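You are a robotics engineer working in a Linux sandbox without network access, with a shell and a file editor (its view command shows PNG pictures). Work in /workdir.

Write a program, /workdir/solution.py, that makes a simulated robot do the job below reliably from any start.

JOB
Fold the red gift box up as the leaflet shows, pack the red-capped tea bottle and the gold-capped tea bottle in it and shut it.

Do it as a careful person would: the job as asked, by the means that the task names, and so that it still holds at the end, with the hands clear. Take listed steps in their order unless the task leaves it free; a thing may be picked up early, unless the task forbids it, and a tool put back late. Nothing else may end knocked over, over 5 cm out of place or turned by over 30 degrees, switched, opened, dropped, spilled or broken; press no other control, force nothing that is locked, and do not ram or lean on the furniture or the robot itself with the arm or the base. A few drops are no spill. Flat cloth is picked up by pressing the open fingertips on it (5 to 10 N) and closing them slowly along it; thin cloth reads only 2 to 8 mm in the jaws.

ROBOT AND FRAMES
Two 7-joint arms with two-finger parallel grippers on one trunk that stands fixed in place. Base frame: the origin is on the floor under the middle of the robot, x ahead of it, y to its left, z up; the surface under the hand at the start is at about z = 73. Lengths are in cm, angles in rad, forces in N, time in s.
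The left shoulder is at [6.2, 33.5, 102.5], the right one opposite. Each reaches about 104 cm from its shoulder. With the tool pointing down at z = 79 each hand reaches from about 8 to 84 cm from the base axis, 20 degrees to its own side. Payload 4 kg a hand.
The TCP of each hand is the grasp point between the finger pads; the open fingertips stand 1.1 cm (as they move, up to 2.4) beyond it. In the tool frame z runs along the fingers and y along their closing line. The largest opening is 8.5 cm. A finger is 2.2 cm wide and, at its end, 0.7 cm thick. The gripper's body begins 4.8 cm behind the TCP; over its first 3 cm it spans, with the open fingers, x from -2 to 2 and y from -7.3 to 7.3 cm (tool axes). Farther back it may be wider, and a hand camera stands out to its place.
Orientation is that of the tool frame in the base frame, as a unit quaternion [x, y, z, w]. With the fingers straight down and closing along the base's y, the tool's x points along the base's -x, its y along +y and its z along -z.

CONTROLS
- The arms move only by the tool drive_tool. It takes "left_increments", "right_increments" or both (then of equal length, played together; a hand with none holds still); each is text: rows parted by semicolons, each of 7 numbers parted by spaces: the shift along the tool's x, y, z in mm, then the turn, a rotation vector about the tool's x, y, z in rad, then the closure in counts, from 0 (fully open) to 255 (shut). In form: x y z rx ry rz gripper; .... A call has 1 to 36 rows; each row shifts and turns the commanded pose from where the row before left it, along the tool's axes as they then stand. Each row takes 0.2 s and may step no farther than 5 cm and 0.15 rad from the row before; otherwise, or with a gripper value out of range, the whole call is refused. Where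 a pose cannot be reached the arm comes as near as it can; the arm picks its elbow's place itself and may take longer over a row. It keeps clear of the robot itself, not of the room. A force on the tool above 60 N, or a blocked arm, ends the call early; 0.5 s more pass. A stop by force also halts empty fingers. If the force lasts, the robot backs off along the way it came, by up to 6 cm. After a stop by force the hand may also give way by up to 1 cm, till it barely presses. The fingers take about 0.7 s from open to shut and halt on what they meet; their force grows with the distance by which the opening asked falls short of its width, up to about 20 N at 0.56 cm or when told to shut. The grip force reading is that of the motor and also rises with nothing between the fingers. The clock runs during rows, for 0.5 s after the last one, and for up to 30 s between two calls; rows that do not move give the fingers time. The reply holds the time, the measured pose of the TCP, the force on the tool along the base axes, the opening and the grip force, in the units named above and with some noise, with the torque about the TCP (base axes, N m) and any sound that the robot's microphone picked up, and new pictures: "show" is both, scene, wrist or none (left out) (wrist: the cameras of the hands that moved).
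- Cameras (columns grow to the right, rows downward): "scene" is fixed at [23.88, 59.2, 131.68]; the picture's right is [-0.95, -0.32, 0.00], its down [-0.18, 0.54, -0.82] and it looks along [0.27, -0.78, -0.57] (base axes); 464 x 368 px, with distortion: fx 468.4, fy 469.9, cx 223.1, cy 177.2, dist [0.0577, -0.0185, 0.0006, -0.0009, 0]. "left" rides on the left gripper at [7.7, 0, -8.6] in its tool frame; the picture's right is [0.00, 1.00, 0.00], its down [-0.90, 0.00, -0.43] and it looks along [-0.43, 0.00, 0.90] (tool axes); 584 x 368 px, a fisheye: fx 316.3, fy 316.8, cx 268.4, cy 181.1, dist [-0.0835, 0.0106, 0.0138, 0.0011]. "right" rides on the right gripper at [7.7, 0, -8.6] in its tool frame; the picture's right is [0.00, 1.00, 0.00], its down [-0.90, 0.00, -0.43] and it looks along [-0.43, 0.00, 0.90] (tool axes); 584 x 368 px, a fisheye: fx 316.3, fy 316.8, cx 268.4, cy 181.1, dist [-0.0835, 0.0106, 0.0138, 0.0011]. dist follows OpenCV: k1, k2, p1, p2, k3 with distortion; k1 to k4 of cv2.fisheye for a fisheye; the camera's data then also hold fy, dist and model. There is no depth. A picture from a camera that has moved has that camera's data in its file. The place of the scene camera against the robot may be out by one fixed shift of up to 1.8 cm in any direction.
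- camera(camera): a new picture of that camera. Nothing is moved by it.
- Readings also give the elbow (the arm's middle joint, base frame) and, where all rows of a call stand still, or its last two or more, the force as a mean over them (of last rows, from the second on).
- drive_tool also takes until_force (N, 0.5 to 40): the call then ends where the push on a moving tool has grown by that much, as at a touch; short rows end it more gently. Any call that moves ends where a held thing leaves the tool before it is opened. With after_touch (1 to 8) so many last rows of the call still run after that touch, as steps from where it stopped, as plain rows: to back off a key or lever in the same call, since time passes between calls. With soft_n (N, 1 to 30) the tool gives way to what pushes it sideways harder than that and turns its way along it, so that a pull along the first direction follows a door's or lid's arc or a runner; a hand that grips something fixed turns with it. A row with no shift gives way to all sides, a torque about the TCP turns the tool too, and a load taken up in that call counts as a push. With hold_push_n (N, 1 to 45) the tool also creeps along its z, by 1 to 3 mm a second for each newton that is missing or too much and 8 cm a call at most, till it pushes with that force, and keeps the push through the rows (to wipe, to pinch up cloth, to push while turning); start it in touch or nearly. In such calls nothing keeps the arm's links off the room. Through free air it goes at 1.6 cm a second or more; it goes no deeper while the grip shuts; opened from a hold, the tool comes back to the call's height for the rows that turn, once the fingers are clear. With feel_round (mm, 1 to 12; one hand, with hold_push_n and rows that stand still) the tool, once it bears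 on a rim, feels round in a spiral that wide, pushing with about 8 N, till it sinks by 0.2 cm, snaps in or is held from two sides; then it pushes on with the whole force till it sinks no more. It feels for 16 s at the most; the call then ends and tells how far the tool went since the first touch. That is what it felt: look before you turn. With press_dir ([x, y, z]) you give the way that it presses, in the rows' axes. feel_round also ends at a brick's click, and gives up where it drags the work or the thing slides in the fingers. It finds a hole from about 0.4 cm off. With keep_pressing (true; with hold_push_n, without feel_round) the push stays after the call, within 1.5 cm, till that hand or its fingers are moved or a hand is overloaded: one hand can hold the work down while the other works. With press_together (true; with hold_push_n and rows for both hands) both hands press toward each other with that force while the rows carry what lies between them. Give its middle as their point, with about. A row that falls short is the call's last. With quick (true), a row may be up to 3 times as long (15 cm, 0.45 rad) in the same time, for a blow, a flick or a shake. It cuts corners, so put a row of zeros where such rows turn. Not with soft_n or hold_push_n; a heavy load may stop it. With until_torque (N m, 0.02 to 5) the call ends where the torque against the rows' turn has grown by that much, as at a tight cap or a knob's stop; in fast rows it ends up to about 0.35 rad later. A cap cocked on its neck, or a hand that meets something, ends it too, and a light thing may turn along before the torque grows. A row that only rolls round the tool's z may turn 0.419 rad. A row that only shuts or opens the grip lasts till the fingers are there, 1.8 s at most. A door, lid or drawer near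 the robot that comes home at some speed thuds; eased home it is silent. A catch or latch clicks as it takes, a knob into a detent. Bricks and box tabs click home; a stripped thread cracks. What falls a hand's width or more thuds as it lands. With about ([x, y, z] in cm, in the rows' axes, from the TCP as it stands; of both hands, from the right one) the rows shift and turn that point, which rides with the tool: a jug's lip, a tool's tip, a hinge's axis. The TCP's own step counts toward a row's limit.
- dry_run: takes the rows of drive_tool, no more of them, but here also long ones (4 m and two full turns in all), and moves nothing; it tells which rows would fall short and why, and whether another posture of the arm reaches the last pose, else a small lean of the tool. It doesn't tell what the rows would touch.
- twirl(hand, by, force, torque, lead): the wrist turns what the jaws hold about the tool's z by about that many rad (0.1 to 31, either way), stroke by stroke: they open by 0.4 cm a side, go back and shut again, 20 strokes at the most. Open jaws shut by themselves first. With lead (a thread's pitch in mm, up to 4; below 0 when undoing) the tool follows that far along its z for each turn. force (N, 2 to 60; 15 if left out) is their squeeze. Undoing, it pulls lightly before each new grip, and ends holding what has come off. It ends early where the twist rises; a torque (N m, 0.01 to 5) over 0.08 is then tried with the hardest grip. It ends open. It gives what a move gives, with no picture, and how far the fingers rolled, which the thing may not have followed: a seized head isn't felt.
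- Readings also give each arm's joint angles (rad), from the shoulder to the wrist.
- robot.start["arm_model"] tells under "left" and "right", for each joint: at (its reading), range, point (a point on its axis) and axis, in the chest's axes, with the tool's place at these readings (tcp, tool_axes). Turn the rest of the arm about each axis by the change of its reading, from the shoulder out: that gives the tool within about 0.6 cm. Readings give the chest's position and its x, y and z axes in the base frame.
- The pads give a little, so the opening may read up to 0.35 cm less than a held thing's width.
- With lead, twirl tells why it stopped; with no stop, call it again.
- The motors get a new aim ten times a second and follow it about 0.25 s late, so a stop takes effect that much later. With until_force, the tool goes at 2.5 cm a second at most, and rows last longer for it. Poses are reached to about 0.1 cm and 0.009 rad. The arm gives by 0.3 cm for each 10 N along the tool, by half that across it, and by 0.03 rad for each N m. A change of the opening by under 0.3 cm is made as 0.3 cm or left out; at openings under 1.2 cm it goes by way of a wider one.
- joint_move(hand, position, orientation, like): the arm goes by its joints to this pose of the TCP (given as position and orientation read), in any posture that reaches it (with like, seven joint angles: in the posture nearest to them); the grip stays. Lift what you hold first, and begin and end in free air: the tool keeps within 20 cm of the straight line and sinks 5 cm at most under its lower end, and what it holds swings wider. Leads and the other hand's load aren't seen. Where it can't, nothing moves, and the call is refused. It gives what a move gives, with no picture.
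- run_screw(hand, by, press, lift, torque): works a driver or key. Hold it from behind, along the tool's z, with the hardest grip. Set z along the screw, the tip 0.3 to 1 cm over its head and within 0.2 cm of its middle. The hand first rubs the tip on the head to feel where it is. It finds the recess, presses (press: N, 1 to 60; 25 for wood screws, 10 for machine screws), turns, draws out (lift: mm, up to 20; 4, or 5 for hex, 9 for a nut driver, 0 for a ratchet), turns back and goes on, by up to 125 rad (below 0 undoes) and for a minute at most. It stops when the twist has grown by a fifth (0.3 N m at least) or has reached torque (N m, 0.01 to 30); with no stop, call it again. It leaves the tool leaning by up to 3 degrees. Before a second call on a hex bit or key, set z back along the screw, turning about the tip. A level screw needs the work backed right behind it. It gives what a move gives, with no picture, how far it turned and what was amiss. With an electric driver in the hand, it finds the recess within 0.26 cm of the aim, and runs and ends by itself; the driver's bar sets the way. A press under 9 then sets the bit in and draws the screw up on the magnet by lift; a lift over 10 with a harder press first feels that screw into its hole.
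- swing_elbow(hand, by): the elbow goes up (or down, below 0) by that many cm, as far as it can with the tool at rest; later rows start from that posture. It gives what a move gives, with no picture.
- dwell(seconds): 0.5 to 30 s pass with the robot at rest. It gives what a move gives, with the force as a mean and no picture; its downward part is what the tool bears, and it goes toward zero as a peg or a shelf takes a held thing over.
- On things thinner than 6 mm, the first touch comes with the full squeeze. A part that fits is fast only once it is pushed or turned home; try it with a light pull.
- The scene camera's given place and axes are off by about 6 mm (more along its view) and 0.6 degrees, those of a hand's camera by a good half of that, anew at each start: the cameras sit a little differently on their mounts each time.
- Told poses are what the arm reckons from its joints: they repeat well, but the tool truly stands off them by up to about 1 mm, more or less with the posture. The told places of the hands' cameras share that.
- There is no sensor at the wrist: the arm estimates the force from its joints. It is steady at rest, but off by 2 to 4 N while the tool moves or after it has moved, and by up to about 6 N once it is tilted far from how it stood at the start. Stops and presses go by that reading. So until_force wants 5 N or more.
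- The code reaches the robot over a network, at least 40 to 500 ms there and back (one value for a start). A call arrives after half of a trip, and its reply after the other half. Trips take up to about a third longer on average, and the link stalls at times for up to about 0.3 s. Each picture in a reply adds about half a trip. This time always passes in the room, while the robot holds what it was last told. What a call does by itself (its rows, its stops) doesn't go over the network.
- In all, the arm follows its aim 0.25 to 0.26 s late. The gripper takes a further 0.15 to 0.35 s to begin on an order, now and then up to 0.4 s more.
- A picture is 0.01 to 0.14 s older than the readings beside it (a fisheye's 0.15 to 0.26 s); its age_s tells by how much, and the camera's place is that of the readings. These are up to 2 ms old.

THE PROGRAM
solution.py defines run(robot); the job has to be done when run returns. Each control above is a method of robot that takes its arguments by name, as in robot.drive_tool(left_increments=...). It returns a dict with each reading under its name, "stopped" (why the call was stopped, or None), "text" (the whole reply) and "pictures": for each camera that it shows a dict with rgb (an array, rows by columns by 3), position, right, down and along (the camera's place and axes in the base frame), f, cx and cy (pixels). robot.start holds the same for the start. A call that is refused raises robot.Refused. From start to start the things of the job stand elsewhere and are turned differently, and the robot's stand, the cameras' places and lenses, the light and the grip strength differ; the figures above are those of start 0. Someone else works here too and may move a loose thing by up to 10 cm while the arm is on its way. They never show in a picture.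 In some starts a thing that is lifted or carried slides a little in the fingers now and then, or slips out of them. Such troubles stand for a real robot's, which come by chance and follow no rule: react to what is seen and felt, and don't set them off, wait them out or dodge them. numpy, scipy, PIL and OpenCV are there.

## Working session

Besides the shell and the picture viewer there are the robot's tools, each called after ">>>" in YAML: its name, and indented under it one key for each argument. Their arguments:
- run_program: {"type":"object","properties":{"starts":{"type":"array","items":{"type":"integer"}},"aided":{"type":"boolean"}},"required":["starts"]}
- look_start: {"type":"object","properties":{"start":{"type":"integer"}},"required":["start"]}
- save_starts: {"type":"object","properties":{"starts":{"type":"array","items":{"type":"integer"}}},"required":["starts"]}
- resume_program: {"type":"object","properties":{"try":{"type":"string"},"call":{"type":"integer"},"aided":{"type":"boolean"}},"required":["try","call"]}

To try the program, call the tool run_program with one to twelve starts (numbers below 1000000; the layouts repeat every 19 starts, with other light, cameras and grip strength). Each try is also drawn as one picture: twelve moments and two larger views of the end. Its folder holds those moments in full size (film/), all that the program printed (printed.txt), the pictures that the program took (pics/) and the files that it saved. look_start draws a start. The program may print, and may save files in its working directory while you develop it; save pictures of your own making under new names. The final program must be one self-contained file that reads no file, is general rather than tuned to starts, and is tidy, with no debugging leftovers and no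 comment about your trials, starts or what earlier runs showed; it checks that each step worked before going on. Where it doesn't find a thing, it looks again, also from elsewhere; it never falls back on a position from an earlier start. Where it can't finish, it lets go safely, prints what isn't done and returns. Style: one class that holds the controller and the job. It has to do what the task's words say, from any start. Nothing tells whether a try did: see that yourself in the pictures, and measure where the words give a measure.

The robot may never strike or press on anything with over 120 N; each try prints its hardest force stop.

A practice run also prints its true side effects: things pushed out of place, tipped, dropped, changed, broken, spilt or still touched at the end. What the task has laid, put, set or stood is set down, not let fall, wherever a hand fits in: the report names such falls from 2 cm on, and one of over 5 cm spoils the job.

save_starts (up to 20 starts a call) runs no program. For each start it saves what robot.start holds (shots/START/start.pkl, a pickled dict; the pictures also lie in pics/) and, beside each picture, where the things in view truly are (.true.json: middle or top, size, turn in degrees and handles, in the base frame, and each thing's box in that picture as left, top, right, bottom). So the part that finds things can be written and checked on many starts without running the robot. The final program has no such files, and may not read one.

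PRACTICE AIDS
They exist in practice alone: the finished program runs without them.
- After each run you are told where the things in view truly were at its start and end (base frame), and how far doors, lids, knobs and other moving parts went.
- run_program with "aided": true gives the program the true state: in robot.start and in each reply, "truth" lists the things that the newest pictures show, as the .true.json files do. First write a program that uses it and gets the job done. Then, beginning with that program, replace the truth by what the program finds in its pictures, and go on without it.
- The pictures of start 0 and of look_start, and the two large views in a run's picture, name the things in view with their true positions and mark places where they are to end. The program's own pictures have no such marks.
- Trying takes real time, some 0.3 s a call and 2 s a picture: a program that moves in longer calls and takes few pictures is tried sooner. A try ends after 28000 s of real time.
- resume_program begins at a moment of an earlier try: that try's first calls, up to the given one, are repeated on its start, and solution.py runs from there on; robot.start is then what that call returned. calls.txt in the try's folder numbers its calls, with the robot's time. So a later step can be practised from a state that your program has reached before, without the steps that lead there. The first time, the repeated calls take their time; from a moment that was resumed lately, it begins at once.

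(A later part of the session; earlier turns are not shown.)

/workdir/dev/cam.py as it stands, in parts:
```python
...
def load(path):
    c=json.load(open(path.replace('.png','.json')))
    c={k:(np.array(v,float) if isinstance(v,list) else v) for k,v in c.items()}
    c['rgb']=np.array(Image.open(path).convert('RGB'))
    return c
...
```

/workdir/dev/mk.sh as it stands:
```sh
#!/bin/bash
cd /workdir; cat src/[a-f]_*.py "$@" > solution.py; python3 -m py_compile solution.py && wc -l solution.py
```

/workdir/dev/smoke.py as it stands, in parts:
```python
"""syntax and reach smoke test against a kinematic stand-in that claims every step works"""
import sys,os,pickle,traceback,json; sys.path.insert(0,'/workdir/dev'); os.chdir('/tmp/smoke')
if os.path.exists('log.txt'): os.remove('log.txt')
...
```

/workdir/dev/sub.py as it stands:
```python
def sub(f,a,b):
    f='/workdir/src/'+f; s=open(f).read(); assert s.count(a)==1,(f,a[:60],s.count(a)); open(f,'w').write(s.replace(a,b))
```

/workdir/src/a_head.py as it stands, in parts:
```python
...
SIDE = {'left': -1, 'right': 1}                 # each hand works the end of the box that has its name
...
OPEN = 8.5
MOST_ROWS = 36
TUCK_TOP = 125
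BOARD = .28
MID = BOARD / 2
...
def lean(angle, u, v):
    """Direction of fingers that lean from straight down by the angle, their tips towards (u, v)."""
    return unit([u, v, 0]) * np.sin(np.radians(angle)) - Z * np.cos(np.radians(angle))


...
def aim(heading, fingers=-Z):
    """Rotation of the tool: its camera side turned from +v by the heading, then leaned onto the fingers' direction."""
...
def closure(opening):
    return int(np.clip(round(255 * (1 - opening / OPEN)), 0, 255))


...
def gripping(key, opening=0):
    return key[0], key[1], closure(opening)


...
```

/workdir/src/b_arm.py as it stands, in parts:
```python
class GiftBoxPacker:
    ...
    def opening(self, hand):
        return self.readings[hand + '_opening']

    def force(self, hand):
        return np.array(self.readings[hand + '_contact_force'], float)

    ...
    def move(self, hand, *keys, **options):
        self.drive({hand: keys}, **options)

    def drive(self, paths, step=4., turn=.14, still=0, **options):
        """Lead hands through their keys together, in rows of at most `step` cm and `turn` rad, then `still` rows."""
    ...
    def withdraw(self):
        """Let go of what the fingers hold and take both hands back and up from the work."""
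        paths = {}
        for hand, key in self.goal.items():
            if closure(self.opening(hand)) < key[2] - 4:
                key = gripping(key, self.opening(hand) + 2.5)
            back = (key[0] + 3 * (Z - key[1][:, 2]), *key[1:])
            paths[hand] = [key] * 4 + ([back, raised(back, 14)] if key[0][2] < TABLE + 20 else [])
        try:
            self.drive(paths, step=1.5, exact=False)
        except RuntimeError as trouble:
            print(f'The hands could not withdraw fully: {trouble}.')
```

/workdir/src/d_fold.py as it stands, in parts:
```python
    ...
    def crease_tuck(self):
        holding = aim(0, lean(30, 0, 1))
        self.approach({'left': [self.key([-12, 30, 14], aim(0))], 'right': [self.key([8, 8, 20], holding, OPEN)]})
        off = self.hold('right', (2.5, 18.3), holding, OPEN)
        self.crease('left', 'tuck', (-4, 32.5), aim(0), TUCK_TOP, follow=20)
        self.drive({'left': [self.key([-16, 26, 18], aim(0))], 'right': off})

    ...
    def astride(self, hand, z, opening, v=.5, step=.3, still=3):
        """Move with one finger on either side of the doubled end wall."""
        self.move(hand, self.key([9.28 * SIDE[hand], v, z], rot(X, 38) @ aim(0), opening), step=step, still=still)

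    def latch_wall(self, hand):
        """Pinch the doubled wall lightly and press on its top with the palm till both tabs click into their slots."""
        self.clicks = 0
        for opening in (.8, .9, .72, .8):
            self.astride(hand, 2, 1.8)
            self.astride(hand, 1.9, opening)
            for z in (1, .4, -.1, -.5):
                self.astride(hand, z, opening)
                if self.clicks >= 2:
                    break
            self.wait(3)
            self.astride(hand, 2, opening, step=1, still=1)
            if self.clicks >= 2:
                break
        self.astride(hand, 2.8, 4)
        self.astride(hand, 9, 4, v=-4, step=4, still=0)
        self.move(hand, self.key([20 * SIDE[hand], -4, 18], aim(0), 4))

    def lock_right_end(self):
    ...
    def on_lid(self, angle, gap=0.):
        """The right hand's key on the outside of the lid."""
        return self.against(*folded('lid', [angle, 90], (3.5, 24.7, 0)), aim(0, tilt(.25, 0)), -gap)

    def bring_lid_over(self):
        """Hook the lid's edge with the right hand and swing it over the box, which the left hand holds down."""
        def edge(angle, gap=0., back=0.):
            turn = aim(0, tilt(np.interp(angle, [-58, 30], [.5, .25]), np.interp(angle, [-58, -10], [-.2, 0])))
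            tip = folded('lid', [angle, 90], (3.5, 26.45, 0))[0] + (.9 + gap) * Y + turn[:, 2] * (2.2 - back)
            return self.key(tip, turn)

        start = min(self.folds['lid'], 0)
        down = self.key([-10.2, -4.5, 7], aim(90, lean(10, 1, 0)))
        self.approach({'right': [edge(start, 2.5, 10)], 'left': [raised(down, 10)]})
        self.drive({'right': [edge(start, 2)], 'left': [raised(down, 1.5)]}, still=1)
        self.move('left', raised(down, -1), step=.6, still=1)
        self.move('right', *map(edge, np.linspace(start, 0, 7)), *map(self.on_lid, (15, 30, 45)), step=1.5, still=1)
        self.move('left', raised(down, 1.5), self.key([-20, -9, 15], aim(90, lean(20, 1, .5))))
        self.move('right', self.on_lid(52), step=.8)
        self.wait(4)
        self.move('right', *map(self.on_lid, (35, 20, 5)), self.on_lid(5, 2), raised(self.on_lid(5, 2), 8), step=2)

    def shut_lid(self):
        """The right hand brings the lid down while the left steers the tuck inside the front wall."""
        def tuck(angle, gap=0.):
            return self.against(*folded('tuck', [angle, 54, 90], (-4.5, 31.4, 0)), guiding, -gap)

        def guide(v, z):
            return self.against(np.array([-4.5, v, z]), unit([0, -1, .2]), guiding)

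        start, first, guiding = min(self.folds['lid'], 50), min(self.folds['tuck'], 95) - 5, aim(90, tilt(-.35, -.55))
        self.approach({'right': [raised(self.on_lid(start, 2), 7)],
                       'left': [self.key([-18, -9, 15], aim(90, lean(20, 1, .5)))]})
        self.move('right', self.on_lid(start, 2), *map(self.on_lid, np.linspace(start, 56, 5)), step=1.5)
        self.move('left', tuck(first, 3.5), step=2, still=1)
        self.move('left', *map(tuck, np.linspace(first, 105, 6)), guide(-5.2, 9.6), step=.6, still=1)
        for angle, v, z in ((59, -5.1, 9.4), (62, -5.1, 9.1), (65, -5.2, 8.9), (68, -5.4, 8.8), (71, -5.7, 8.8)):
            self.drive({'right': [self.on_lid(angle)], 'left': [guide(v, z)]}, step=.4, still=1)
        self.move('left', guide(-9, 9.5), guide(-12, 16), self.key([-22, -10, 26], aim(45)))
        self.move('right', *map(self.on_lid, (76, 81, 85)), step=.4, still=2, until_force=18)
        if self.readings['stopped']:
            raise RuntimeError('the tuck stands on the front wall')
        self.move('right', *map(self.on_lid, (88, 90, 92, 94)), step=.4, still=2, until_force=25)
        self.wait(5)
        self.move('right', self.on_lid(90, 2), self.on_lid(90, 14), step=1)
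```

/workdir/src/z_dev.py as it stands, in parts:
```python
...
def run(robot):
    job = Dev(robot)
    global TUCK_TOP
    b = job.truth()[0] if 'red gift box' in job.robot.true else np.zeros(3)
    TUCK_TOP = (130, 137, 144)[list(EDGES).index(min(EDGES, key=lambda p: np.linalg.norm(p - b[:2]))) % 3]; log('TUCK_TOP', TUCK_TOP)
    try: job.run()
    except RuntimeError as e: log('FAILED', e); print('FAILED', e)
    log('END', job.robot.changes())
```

```bash
cd /workdir; cat > /tmp/e.py <<'E'
import sys,re; sys.path.insert(0,'/workdir/dev')
from sub import sub
sub('b_arm.py','''            if closure(self.opening(hand)) < key[2] - 4:
                key = gripping(key, self.opening(hand) + 2.5)
''','''            if self.opening(hand) > .15:
                key = gripping(key, OPEN if self.opening(hand) < 3 else self.opening(hand) + 2)
''')
sub('b_arm.py',"paths[hand] = [key] * 4 +","paths[hand] = [key] * 7 +")
sub('d_fold.py','''            for z in (1, .4, -.1, -.5):
                self.astride(hand, z, opening)
                if self.clicks >= 2:
                    break
''','''            for z in (1, .4, .1, -.15, -.35, -.55):
                self.astride(hand, z, opening)
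                if self.clicks >= 2 or np.linalg.norm(self.force(hand)) > 50:
                    break
''')
sub('d_fold.py','''        self.astride(hand, 2.8, 4)
        self.astride(hand, 9, 4, v=-4, step=4, still=0)
        self.move(hand, self.key([20 * SIDE[hand], -4, 18], aim(0), 4))
''','''        opening = 4 if self.clicks else OPEN
        self.astride(hand, 2.8, opening)
        self.astride(hand, 9, opening, v=-4, step=4, still=0)
        self.move(hand, self.key([20 * SIDE[hand], -4, 18], aim(0), opening))
''')
sub('d_fold.py',"down = self.key([-10.2, -4.5, 7], aim(90, lean(10, 1, 0)))","down = self.key([-9.6, -4.5, 7], aim(90, lean(27, 1, 0)))")
sub('d_fold.py','''        self.move('left', *map(tuck, np.linspace(first, 105, 6)), guide(-5.2, 9.6), step=.6, still=1)
        for angle, v, z in ((59, -5.1, 9.4), (62, -5.1, 9.1), (65, -5.2, 8.9), (68, -5.4, 8.8), (71, -5.7, 8.8)):
            self.drive({'right': [self.on_lid(angle)], 'left': [guide(v, z)]}, step=.4, still=1)
''','''        self.move('left', *map(tuck, np.linspace(first, 105, 6)), guide(-4.9, 9.6), step=.6, still=1)
        unloaded = self.force('right')[2]
        for angle, v, z in ((59, -4.7, 9.4), (62, -4.7, 9.1), (65, -4.8, 8.9), (68, -5.2, 8.8), (71, -5.6, 8.8)):
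            self.drive({'right': [self.on_lid(angle)], 'left': [guide(v, z)]}, step=.4, still=1)
            if self.force('right')[2] > unloaded + 10:
                self.move('right', self.on_lid(45), step=1)
                self.move('left', guide(-12, 11), step=1.5)
                raise RuntimeError('the tuck stands on the front wall')
''')
sub('d_fold.py',"""        if self.readings['stopped']:
            raise RuntimeError('the tuck stands on the front wall')""","""        if self.readings['stopped']:
            raise RuntimeError('something keeps the lid from going down')""")
sub('d_fold.py',"aim(0), TUCK_TOP, follow=20)","aim(0), 144, follow=20)")
sub('a_head.py',"TUCK_TOP = 125\n","")
s=open('src/z_dev.py').read(); a=s.index("    global TUCK_TOP"); b=s.index("    try: job.run()"); open('src/z_dev.py','w').write(s[:a]+s[b:])
E
python3 /tmp/e.py; dev/mk.sh src/z_dev.py; python3 - <<'E'
import pickle
R=pickle.load(open('/workdir/runs/058_start17/records.pkl','rb'))
for i,r in enumerate(R): print(i,r['kind'],r['n'],''.join(h[0] for h in r['hands']),r.get('panels',''),r.get('name',''),end=' | ')
E
cat runs/058_start17/pics/006_left.json; ls runs/058_start17/pics | wc -l; du -sh runs
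```

```text
911 solution.py
0 look 4 rl ()  | 1 look 5 rl ()  | 2 look 6 rl ()  | 3 table 7 rl   | 4 bottle 7 rl  red | 5 bottle 7 rl  gold | 6 bottle 8 l  red | 7 bottle 15 r  gold | 8 look 25 rl ()  | 9 hover 26 rl   | 10 look 44 rl ('front wall',)  | 11 hover 45 rl   | 12 look 62 rl ('front wall',)  | 13 hover 63 r   | 14 look 72 rl ()  | 15 hover 73 rl   | 16 look 90 rl ('tuck',)  | 17 hover 91 rl   | 18 look 108 rl ('left wing',)  | 19 hover 109 rl   | 20 look 126 rl ('right wing',)  | 21 hover 127 rl   | 22 look 145 rl ('back wall',)  | 23 hover 146 r   | 24 look 155 rl ()  | 25 hover 156 rl   | 26 look 172 rl ('right back ear', 'right front ear')  | 27 hover 173 rl   | 28 look 189 rl ('left back ear', 'left front ear')  | 29 hover 190 rl   | 30 look 207 rl ('right inner wall',)  | 31 hover 208 rl   | 32 look 225 rl ('right outer wall', 'right inner wall')  | 33 hover 226 rl   | 34 look 239 r ('lid',)  | 35 look 266 rl ('right outer wall',)  | 36 hover 267 rl   | 37 look 284 rl ('left inner wall',)  | 38 hover 285 rl   | 39 look 302 rl ('left outer wall', 'left inner wall')  | 40 hover 303 r   | 41 look 330 rl ('left outer wall',)  | 42 bottle 331 r  gold | 43 look 341 rl ()  | 44 look 350 rl ()  | 45 bottle 351 l  red | 46 look 361 rl ()  | 47 look 370 rl ()  | 48 hover 371 rl   | 49 look 382 rl ('lid',)  | 50 hover 383 rl   | 51 look 400 rl ('lid',)  | {"position": [46.1, 24.0, 115.9], "right": [-0.0494, -0.8608, 0.5064], "down": [-0.9985, 0.0544, -0.0049], "along": [-0.0233, -0.5059, -0.8623], "f": 316.3, "cx": 268.4, "cy": 181.1, "fy": 316.8, "dist": [-0.0835, 0.0106, 0.0138, 0.0011], "model": "fisheye", "age_s": 0.178}190
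961M	runs
```

```bash
cd /workdir; ls; wc -l src/*; cat src/a_head.py
```

```text
__pycache__
dev
pics
runs
shots
solution.py
src
start0
  148 src/a_head.py
  130 src/b_arm.py
   43 src/c_see.py
  377 src/d_fold.py
   68 src/e_bottle.py
   69 src/f_job.py
   12 src/r.py
   76 src/z_dev.py
  923 total
"""Fold the red gift box, pack the two tea bottles in it and shut it.

Lengths are in cm and angles in degrees. Work on the box is planned in the box frame: its origin lies on the table
under the middle of the box's bottom, u runs to the right along the front wall, v towards the lid and z up.
A key is a goal for one hand: (place of the TCP, rotation of the tool, closure), in the base frame.
"""
import re

import cv2
import numpy as np
from scipy.optimize import least_squares
from scipy.spatial.transform import Rotation

X, Y, Z = np.eye(3)
SIDE = {'left': -1, 'right': 1}                 # each hand works the end of the box that has its name
OTHER = {'left': 'right', 'right': 'left'}
TABLE = 73.
PLATFORM = 17.5                                 # the card has to stay ahead of the robot's platform
SHOULDER = {'left': (6.2, 33.5), 'right': (6.2, -33.5)}
POSTURE = [-.2, .4, -.4, 1.5, .15, 1.3, -.5]    # elbow up, wrist not flipped
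CAMERA = np.array([7.7, 0, -8.6])               # in the tool frame
OPEN = 8.5
MOST_ROWS = 36
BOARD = .28
MID = BOARD / 2
CAP_HEIGHT, CAP_WIDTH, BOTTLE_HEIGHT, BOTTLE_RADIUS = 14.2, 4., 15., 2.85


def unit(vector):
    return np.asarray(vector, float) / np.linalg.norm(vector)


def rot(axis, angle):
    return Rotation.from_rotvec(unit(axis) * np.radians(angle)).as_matrix()


def wrap(angle):
    return (angle + 180) % 360 - 180


def lean(angle, u, v):
    """Direction of fingers that lean from straight down by the angle, their tips towards (u, v)."""
    return unit([u, v, 0]) * np.sin(np.radians(angle)) - Z * np.cos(np.radians(angle))


def tilt(u, v):
    """Direction of the fingers of a hand that stands off by (u, v) for each cm of its height."""
    return unit([-u, -v, -1])


def aim(heading, fingers=-Z):
    """Rotation of the tool: its camera side turned from +v by the heading, then leaned onto the fingers' direction."""
    upright = rot(Z, heading) @ np.column_stack([Y, X, -Z])
    axis = np.cross(-Z, fingers)
    if np.linalg.norm(axis) < 1e-9:
        return upright
    return rot(axis, np.degrees(np.arccos(-unit(fingers)[2]))) @ upright


def between(hand, start, end, share):
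    """The key part of the way from one to another. The wrist rolls the way that avoids its stop."""
    middle = 30 * SIDE[hand] - 90
    headings = []
    for _, turn, _ in (start, end):
        x = aim(0, turn[:, 2]).T @ turn[:, 0]
        headings.append(middle + wrap(np.degrees(np.arctan2(-x[1], x[0])) - middle))
    weights = np.array([1 - share, share])
    return weights @ [start[0], end[0]], aim(weights @ headings, weights @ [start[1][:, 2], end[1][:, 2]]), end[2]


def closure(opening):
    return int(np.clip(round(255 * (1 - opening / OPEN)), 0, 255))


def overhang(opening):
    """How far the fingertips stand beyond the TCP."""
    return np.sqrt(5.75 ** 2 - (opening / 2 - .56) ** 2) - 3.3


def depth(turn, direction, opening=0):
    """How far the corners of the fingertips reach beyond their middle in a direction."""
    corners = np.array([[1.1, opening / 2 + .72, 0], [.7, opening / 2 + 1.3, -.55]])
    along = turn.T @ direction
    return max(corners @ [abs(along[0]), abs(along[1]), along[2]])


def raised(key, height):
    return key[0] + height * Z, key[1], key[2]


def lifted(key, height):
    """The key, raised if need be to a height over the table."""
    return raised(key, max(0., TABLE + height - key[0][2]))


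def gripping(key, opening=0):
    return key[0], key[1], closure(opening)


def viewpoint(eye, target, heading=-90):
    """The key that puts the hand's camera at the eye and the target where the fingers don't hide it."""
    turn = aim(heading, unit(np.subtract(target, eye))) @ rot(Y, 14.4)
    return eye - turn @ CAMERA, turn, closure(0)


def make_panels():
    """The flat blank, as name: (parent, point on the hinge, hinge axis, outline)."""
    def whole(half):
        return half + [(-u, v) for u, v in half[::-1]]

    panels = {
        'bottom': (None, (0, 0), X, whole([(9.62, -6.7), (9.62, 6.7)])),
        'front wall': ('bottom', (0, -6.7), -X, whole([(9.3, -13.35), (9.3, -6.7)])),
        'back wall': ('bottom', (0, 6.7), X, whole([(9.3, 6.7), (9.3, 13.4)])),
        'lid': ('back wall', (0, 13.4), X, whole([(8.5, 13.4), (8.5, 26.45)])),
        'tuck': ('lid', (0, 26.45), X, whole([(7.95, 26.45), (7.95, 31.2), (7.5, 32.1), (6.6, 32.5)]))}
    ear = [(9.3, 7.05), (15.2, 7.1), (15.5, 7.4), (15.5, 11.6), (13.3, 13), (9.3, 13.2)]
    for end, side in SIDE.items():
        for name, parent, outline in (
                ('outer wall', 'bottom', [(9.62, -6.75), (16.33, -6.75), (16.33, 6.75), (9.62, 6.75)]),
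                ('wall top', end + ' outer wall', [(16.33, -6.4), (17.02, -6.4), (17.02, 6.4), (16.33, 6.4)]),
                ('inner wall', end + ' wall top', [(17.02, -6.4), (23.55, -6.1), (23.55, 6.1), (17.02, 6.4)]),
                ('back ear', 'back wall', ear),
                ('front ear', 'front wall', [(u, -v) for u, v in ear]),
                ('wing', 'lid', [(8.5, 13.7), (10, 14.1), (12.4, 16.4), (14.1, 19.2), (14.1, 23.8), (8.5, 25.9)])):
            outline = [(side * u, v) for u, v in outline]
            panels[f'{end} {name}'] = (parent, outline[0], -side * Y, outline)
    return {name: (parent, np.array([*pivot, MID]), axis, np.array([(u, v, MID) for u, v in outline]))
            for name, (parent, pivot, axis, outline) in panels.items()}


PANELS = make_panels()


def swing(pivot, axis, angle, point, normal=-Z):
    """A point and a normal, turned about a hinge."""
    turn = rot(axis, angle)
    return pivot + turn @ np.subtract(point, pivot), turn @ normal


def folded(panel, angles, point, normal=-Z):
    """Where a point of the flat blank and its normal go when the panel, its parent and so on turn by the angles."""
    for angle in angles:
        panel, pivot, axis, _ = PANELS[panel]
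        point, normal = swing(pivot, axis, angle, point, normal)
    return point, normal
```

```bash
cd /workdir; cat src/b_arm.py src/c_see.py
```

```text
class GiftBoxPacker:
    """Moves the arms, finds the things and does the job. A step that goes wrong raises RuntimeError."""

    def __init__(self, robot):
        self.robot = robot
        self.readings = robot.start
        self.goal = {hand: (*self.pose(hand), closure(robot.start[hand + '_opening'])) for hand in SIDE}
        self.carrying = False
        self.clicks = 0
        self.place = np.array([48., 0., -90.])              # x, y and yaw of the box frame
        self.folds = dict.fromkeys(PANELS, 0.)
        self.mounts = {hand: np.zeros(6) for hand in SIDE}  # shift and turn of each camera on its mount
        self.bottles = {}
        self.free = None
        self.near = self.far = None                         # x of the table's edge and of the leaflet's stand

    # ------------------------------------------------------------------ the arms

    def pose(self, hand):
        turn = Rotation.from_quat(self.readings[hand + '_orientation']).as_matrix()
        return np.array(self.readings[hand + '_position'], float), turn

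    def opening(self, hand):
        return self.readings[hand + '_opening']

    def force(self, hand):
        return np.array(self.readings[hand + '_contact_force'], float)

    def to_base(self, points, place=None):
        x, y, yaw = self.place if place is None else place
        return np.asarray(points, float) @ rot(Z, yaw).T + [x, y, TABLE]

    def key(self, tip, turn, opening=0, offset=(0, 0, 0), place=None):
        """The key that puts the middle of the fingertips, or a point that far off it, at a spot in the box frame."""
        turn = rot(Z, (self.place if place is None else place)[2]) @ turn
        return self.to_base(tip, place) - turn @ (offset + overhang(opening) * Z), turn, closure(opening)

    def against(self, point, normal, turn, press=0.):
        """The key that sets the shut fingertips against a face."""
        return self.key(point + normal * (depth(turn, -normal) - press), turn)

    def move(self, hand, *keys, **options):
        self.drive({hand: keys}, **options)

    def drive(self, paths, step=4., turn=.14, still=0, **options):
        """Lead hands through their keys together, in rows of at most `step` cm and `turn` rad, then `still` rows."""
        rows = {hand: [self.goal[hand]] for hand in paths}
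        for i in range(max(map(len, paths.values()))):
            legs = {hand: (rows[hand][-1], keys[min(i, len(keys) - 1)]) for hand, keys in paths.items()}
            count = 1
            for hand, (start, end) in legs.items():
                turns = Rotation.from_matrix([between(hand, start, end, share)[1] for share in np.linspace(0, 1, 9)])
                sweep = 8 * (turns[:-1].inv() * turns[1:]).magnitude().max()
                count = max(count, int(np.ceil(max(np.linalg.norm(end[0] - start[0]) / step, sweep / turn) - 1e-6)))
            for hand, (start, end) in legs.items():
                rows[hand] += [between(hand, start, end, j / count) for j in range(1, count + 1)]
        self.play({hand: keys[1:] + keys[-1:] * still for hand, keys in rows.items()}, **options)

    def play(self, rows, show='none', exact=True, **options):
        """Send rows of keys as increments, and go on where a call ends early for a harmless reason."""
        count = max(map(len, rows.values()))
        increments = {}
        for hand, keys in rows.items():
            lines = []
            for (position, turn, _), key in zip([self.goal[hand], *keys], keys[:MOST_ROWS]):
                row = [*turn.T @ (key[0] - position) * 10, *Rotation.from_matrix(turn.T @ key[1]).as_rotvec()]
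                lines.append(' '.join(f'{value:.5f}' for value in row) + f' {key[2]}')
            increments[hand + '_increments'] = '; '.join(lines)
        try:
            self.note(self.robot.drive_tool(show=show if count <= MOST_ROWS else 'none', **increments, **options))
        except self.robot.Refused as refusal:
            raise RuntimeError(f'a move was refused ({refusal})') from refusal
        stop = self.readings['stopped'] or ''
        stopped = re.search(r'row (\d+)', stop)
        short = re.search(r'out of reach.*?row (\d+).*?short by ([\d.]+) cm and ([\d.]+) rad', self.readings['text'])
        done = int((stopped or short)[1]) if stopped or short else min(count, MOST_ROWS)
        self.goal.update({hand: keys[min(done, count) - 1] for hand, keys in rows.items()})
        self.resync(SIDE if stop else rows if short else ())
        if 'as was asked' in stop:
            return
        if 'left the tool' in stop and not self.carrying:       # card that springs off a finger counts as that, too
            done -= 1
        elif stop:
            raise RuntimeError(stop)
        elif short and exact and (float(short[2]) > 1 or float(short[3]) > .15):
            raise RuntimeError('a pose was out of reach')
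        if done < count:
            self.drive({hand: keys[done:] for hand, keys in rows.items()}, show=show, exact=exact, **options)

    def note(self, readings):
        self.readings = readings
        self.clicks += ' '.join(re.findall(r'heard:.*', readings['text'])).count('click')

    def resync(self, hands):
        """After a stop, the robot counts increments from where the hands are."""
        self.goal.update({hand: (*self.pose(hand), self.goal[hand][2]) for hand in hands})

    def wait(self, seconds):
        self.note(self.robot.dwell(seconds=seconds))

    def rise(self, keys):
        """Bring hands to keys high over the table, straight up at first."""
        self.drive({hand: [lifted(self.goal[hand], 24), key] for hand, key in keys.items()}, exact=False)

    def straighten(self, keys):
        """Take up keys in free air with the arms in their usual posture."""
        for hand, (position, turn, grip) in keys.items():
            for shift in (0 * X, 5 * X, 6 * Z, 8 * (X + Z)):
                try:
                    self.note(self.robot.joint_move(hand=hand, position=list(position + shift), like=POSTURE,
                                                    orientation=list(Rotation.from_matrix(turn).as_quat())))
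                except self.robot.Refused:
                    continue
                self.goal[hand] = (position + shift, turn, grip)
                self.resync(SIDE if self.readings['stopped'] else ())
                break

    def withdraw(self):
        """Let go of what the fingers hold and take both hands back and up from the work."""
        paths = {}
        for hand, key in self.goal.items():
            if self.opening(hand) > .15:
                key = gripping(key, OPEN if self.opening(hand) < 3 else self.opening(hand) + 2)
            back = (key[0] + 3 * (Z - key[1][:, 2]), *key[1:])
            paths[hand] = [key] * 7 + ([back, raised(back, 14)] if key[0][2] < TABLE + 20 else [])
        try:
            self.drive(paths, step=1.5, exact=False)
        except RuntimeError as trouble:
            print(f'The hands could not withdraw fully: {trouble}.')

    # ------------------------------------------------------------------ seeing

    def outlines(self, folds):
        frames, result = {None: (np.eye(3), np.zeros(3))}, {}
        for name, (parent, pivot, axis, outline) in PANELS.items():
            (turn, shift), fold = frames[parent], rot(axis, folds[name])
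            frames[name] = turn @ fold, shift + turn @ (pivot - fold @ pivot)
            result[name] = outline @ frames[name][0].T + frames[name][1]
        return result

    def views(self):
        return dict(self.readings['pictures'])

    def take(self, keys):
        self.drive({hand: [key] for hand, key in keys.items()}, still=1, show='wrist')
        return self.views()

    def lookout(self, hand, heading=-90):
        target = self.to_base([0, 6, 3])
        eye = target + ([-8, 24, 40] if hand == 'left' else [2, -24, 40])
        return viewpoint(eye, target, heading)

    def look(self, *panels, hands=SIDE):
        keys = {hand: self.lookout(hand) for hand in hands}
        self.rise(keys)
        self.straighten(keys)
        self.locate(self.take(keys), panels)

    def approach(self, paths):
        self.drive(paths, still=1, show='wrist')
        self.check_unmoved(self.views())

    def survey(self):
        keys = {hand: self.lookout(hand) for hand in SIDE}
        self.rise({hand: gripping(lifted(key, 33)) for hand, key in self.goal.items()})
        self.straighten(keys)
        self.locate(self.take(keys), ())
        self.locate(self.take({hand: self.lookout(hand) for hand in SIDE}), ())
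        self.locate(self.take({hand: self.lookout(hand, 120 * side - 90) for hand, side in SIDE.items()}), ())
        views = self.take({hand: viewpoint(np.array([50, -33 * side, 124]), [58, -38 * side, TABLE])
                           for hand, side in SIDE.items()})
        self.map_table(views)
```

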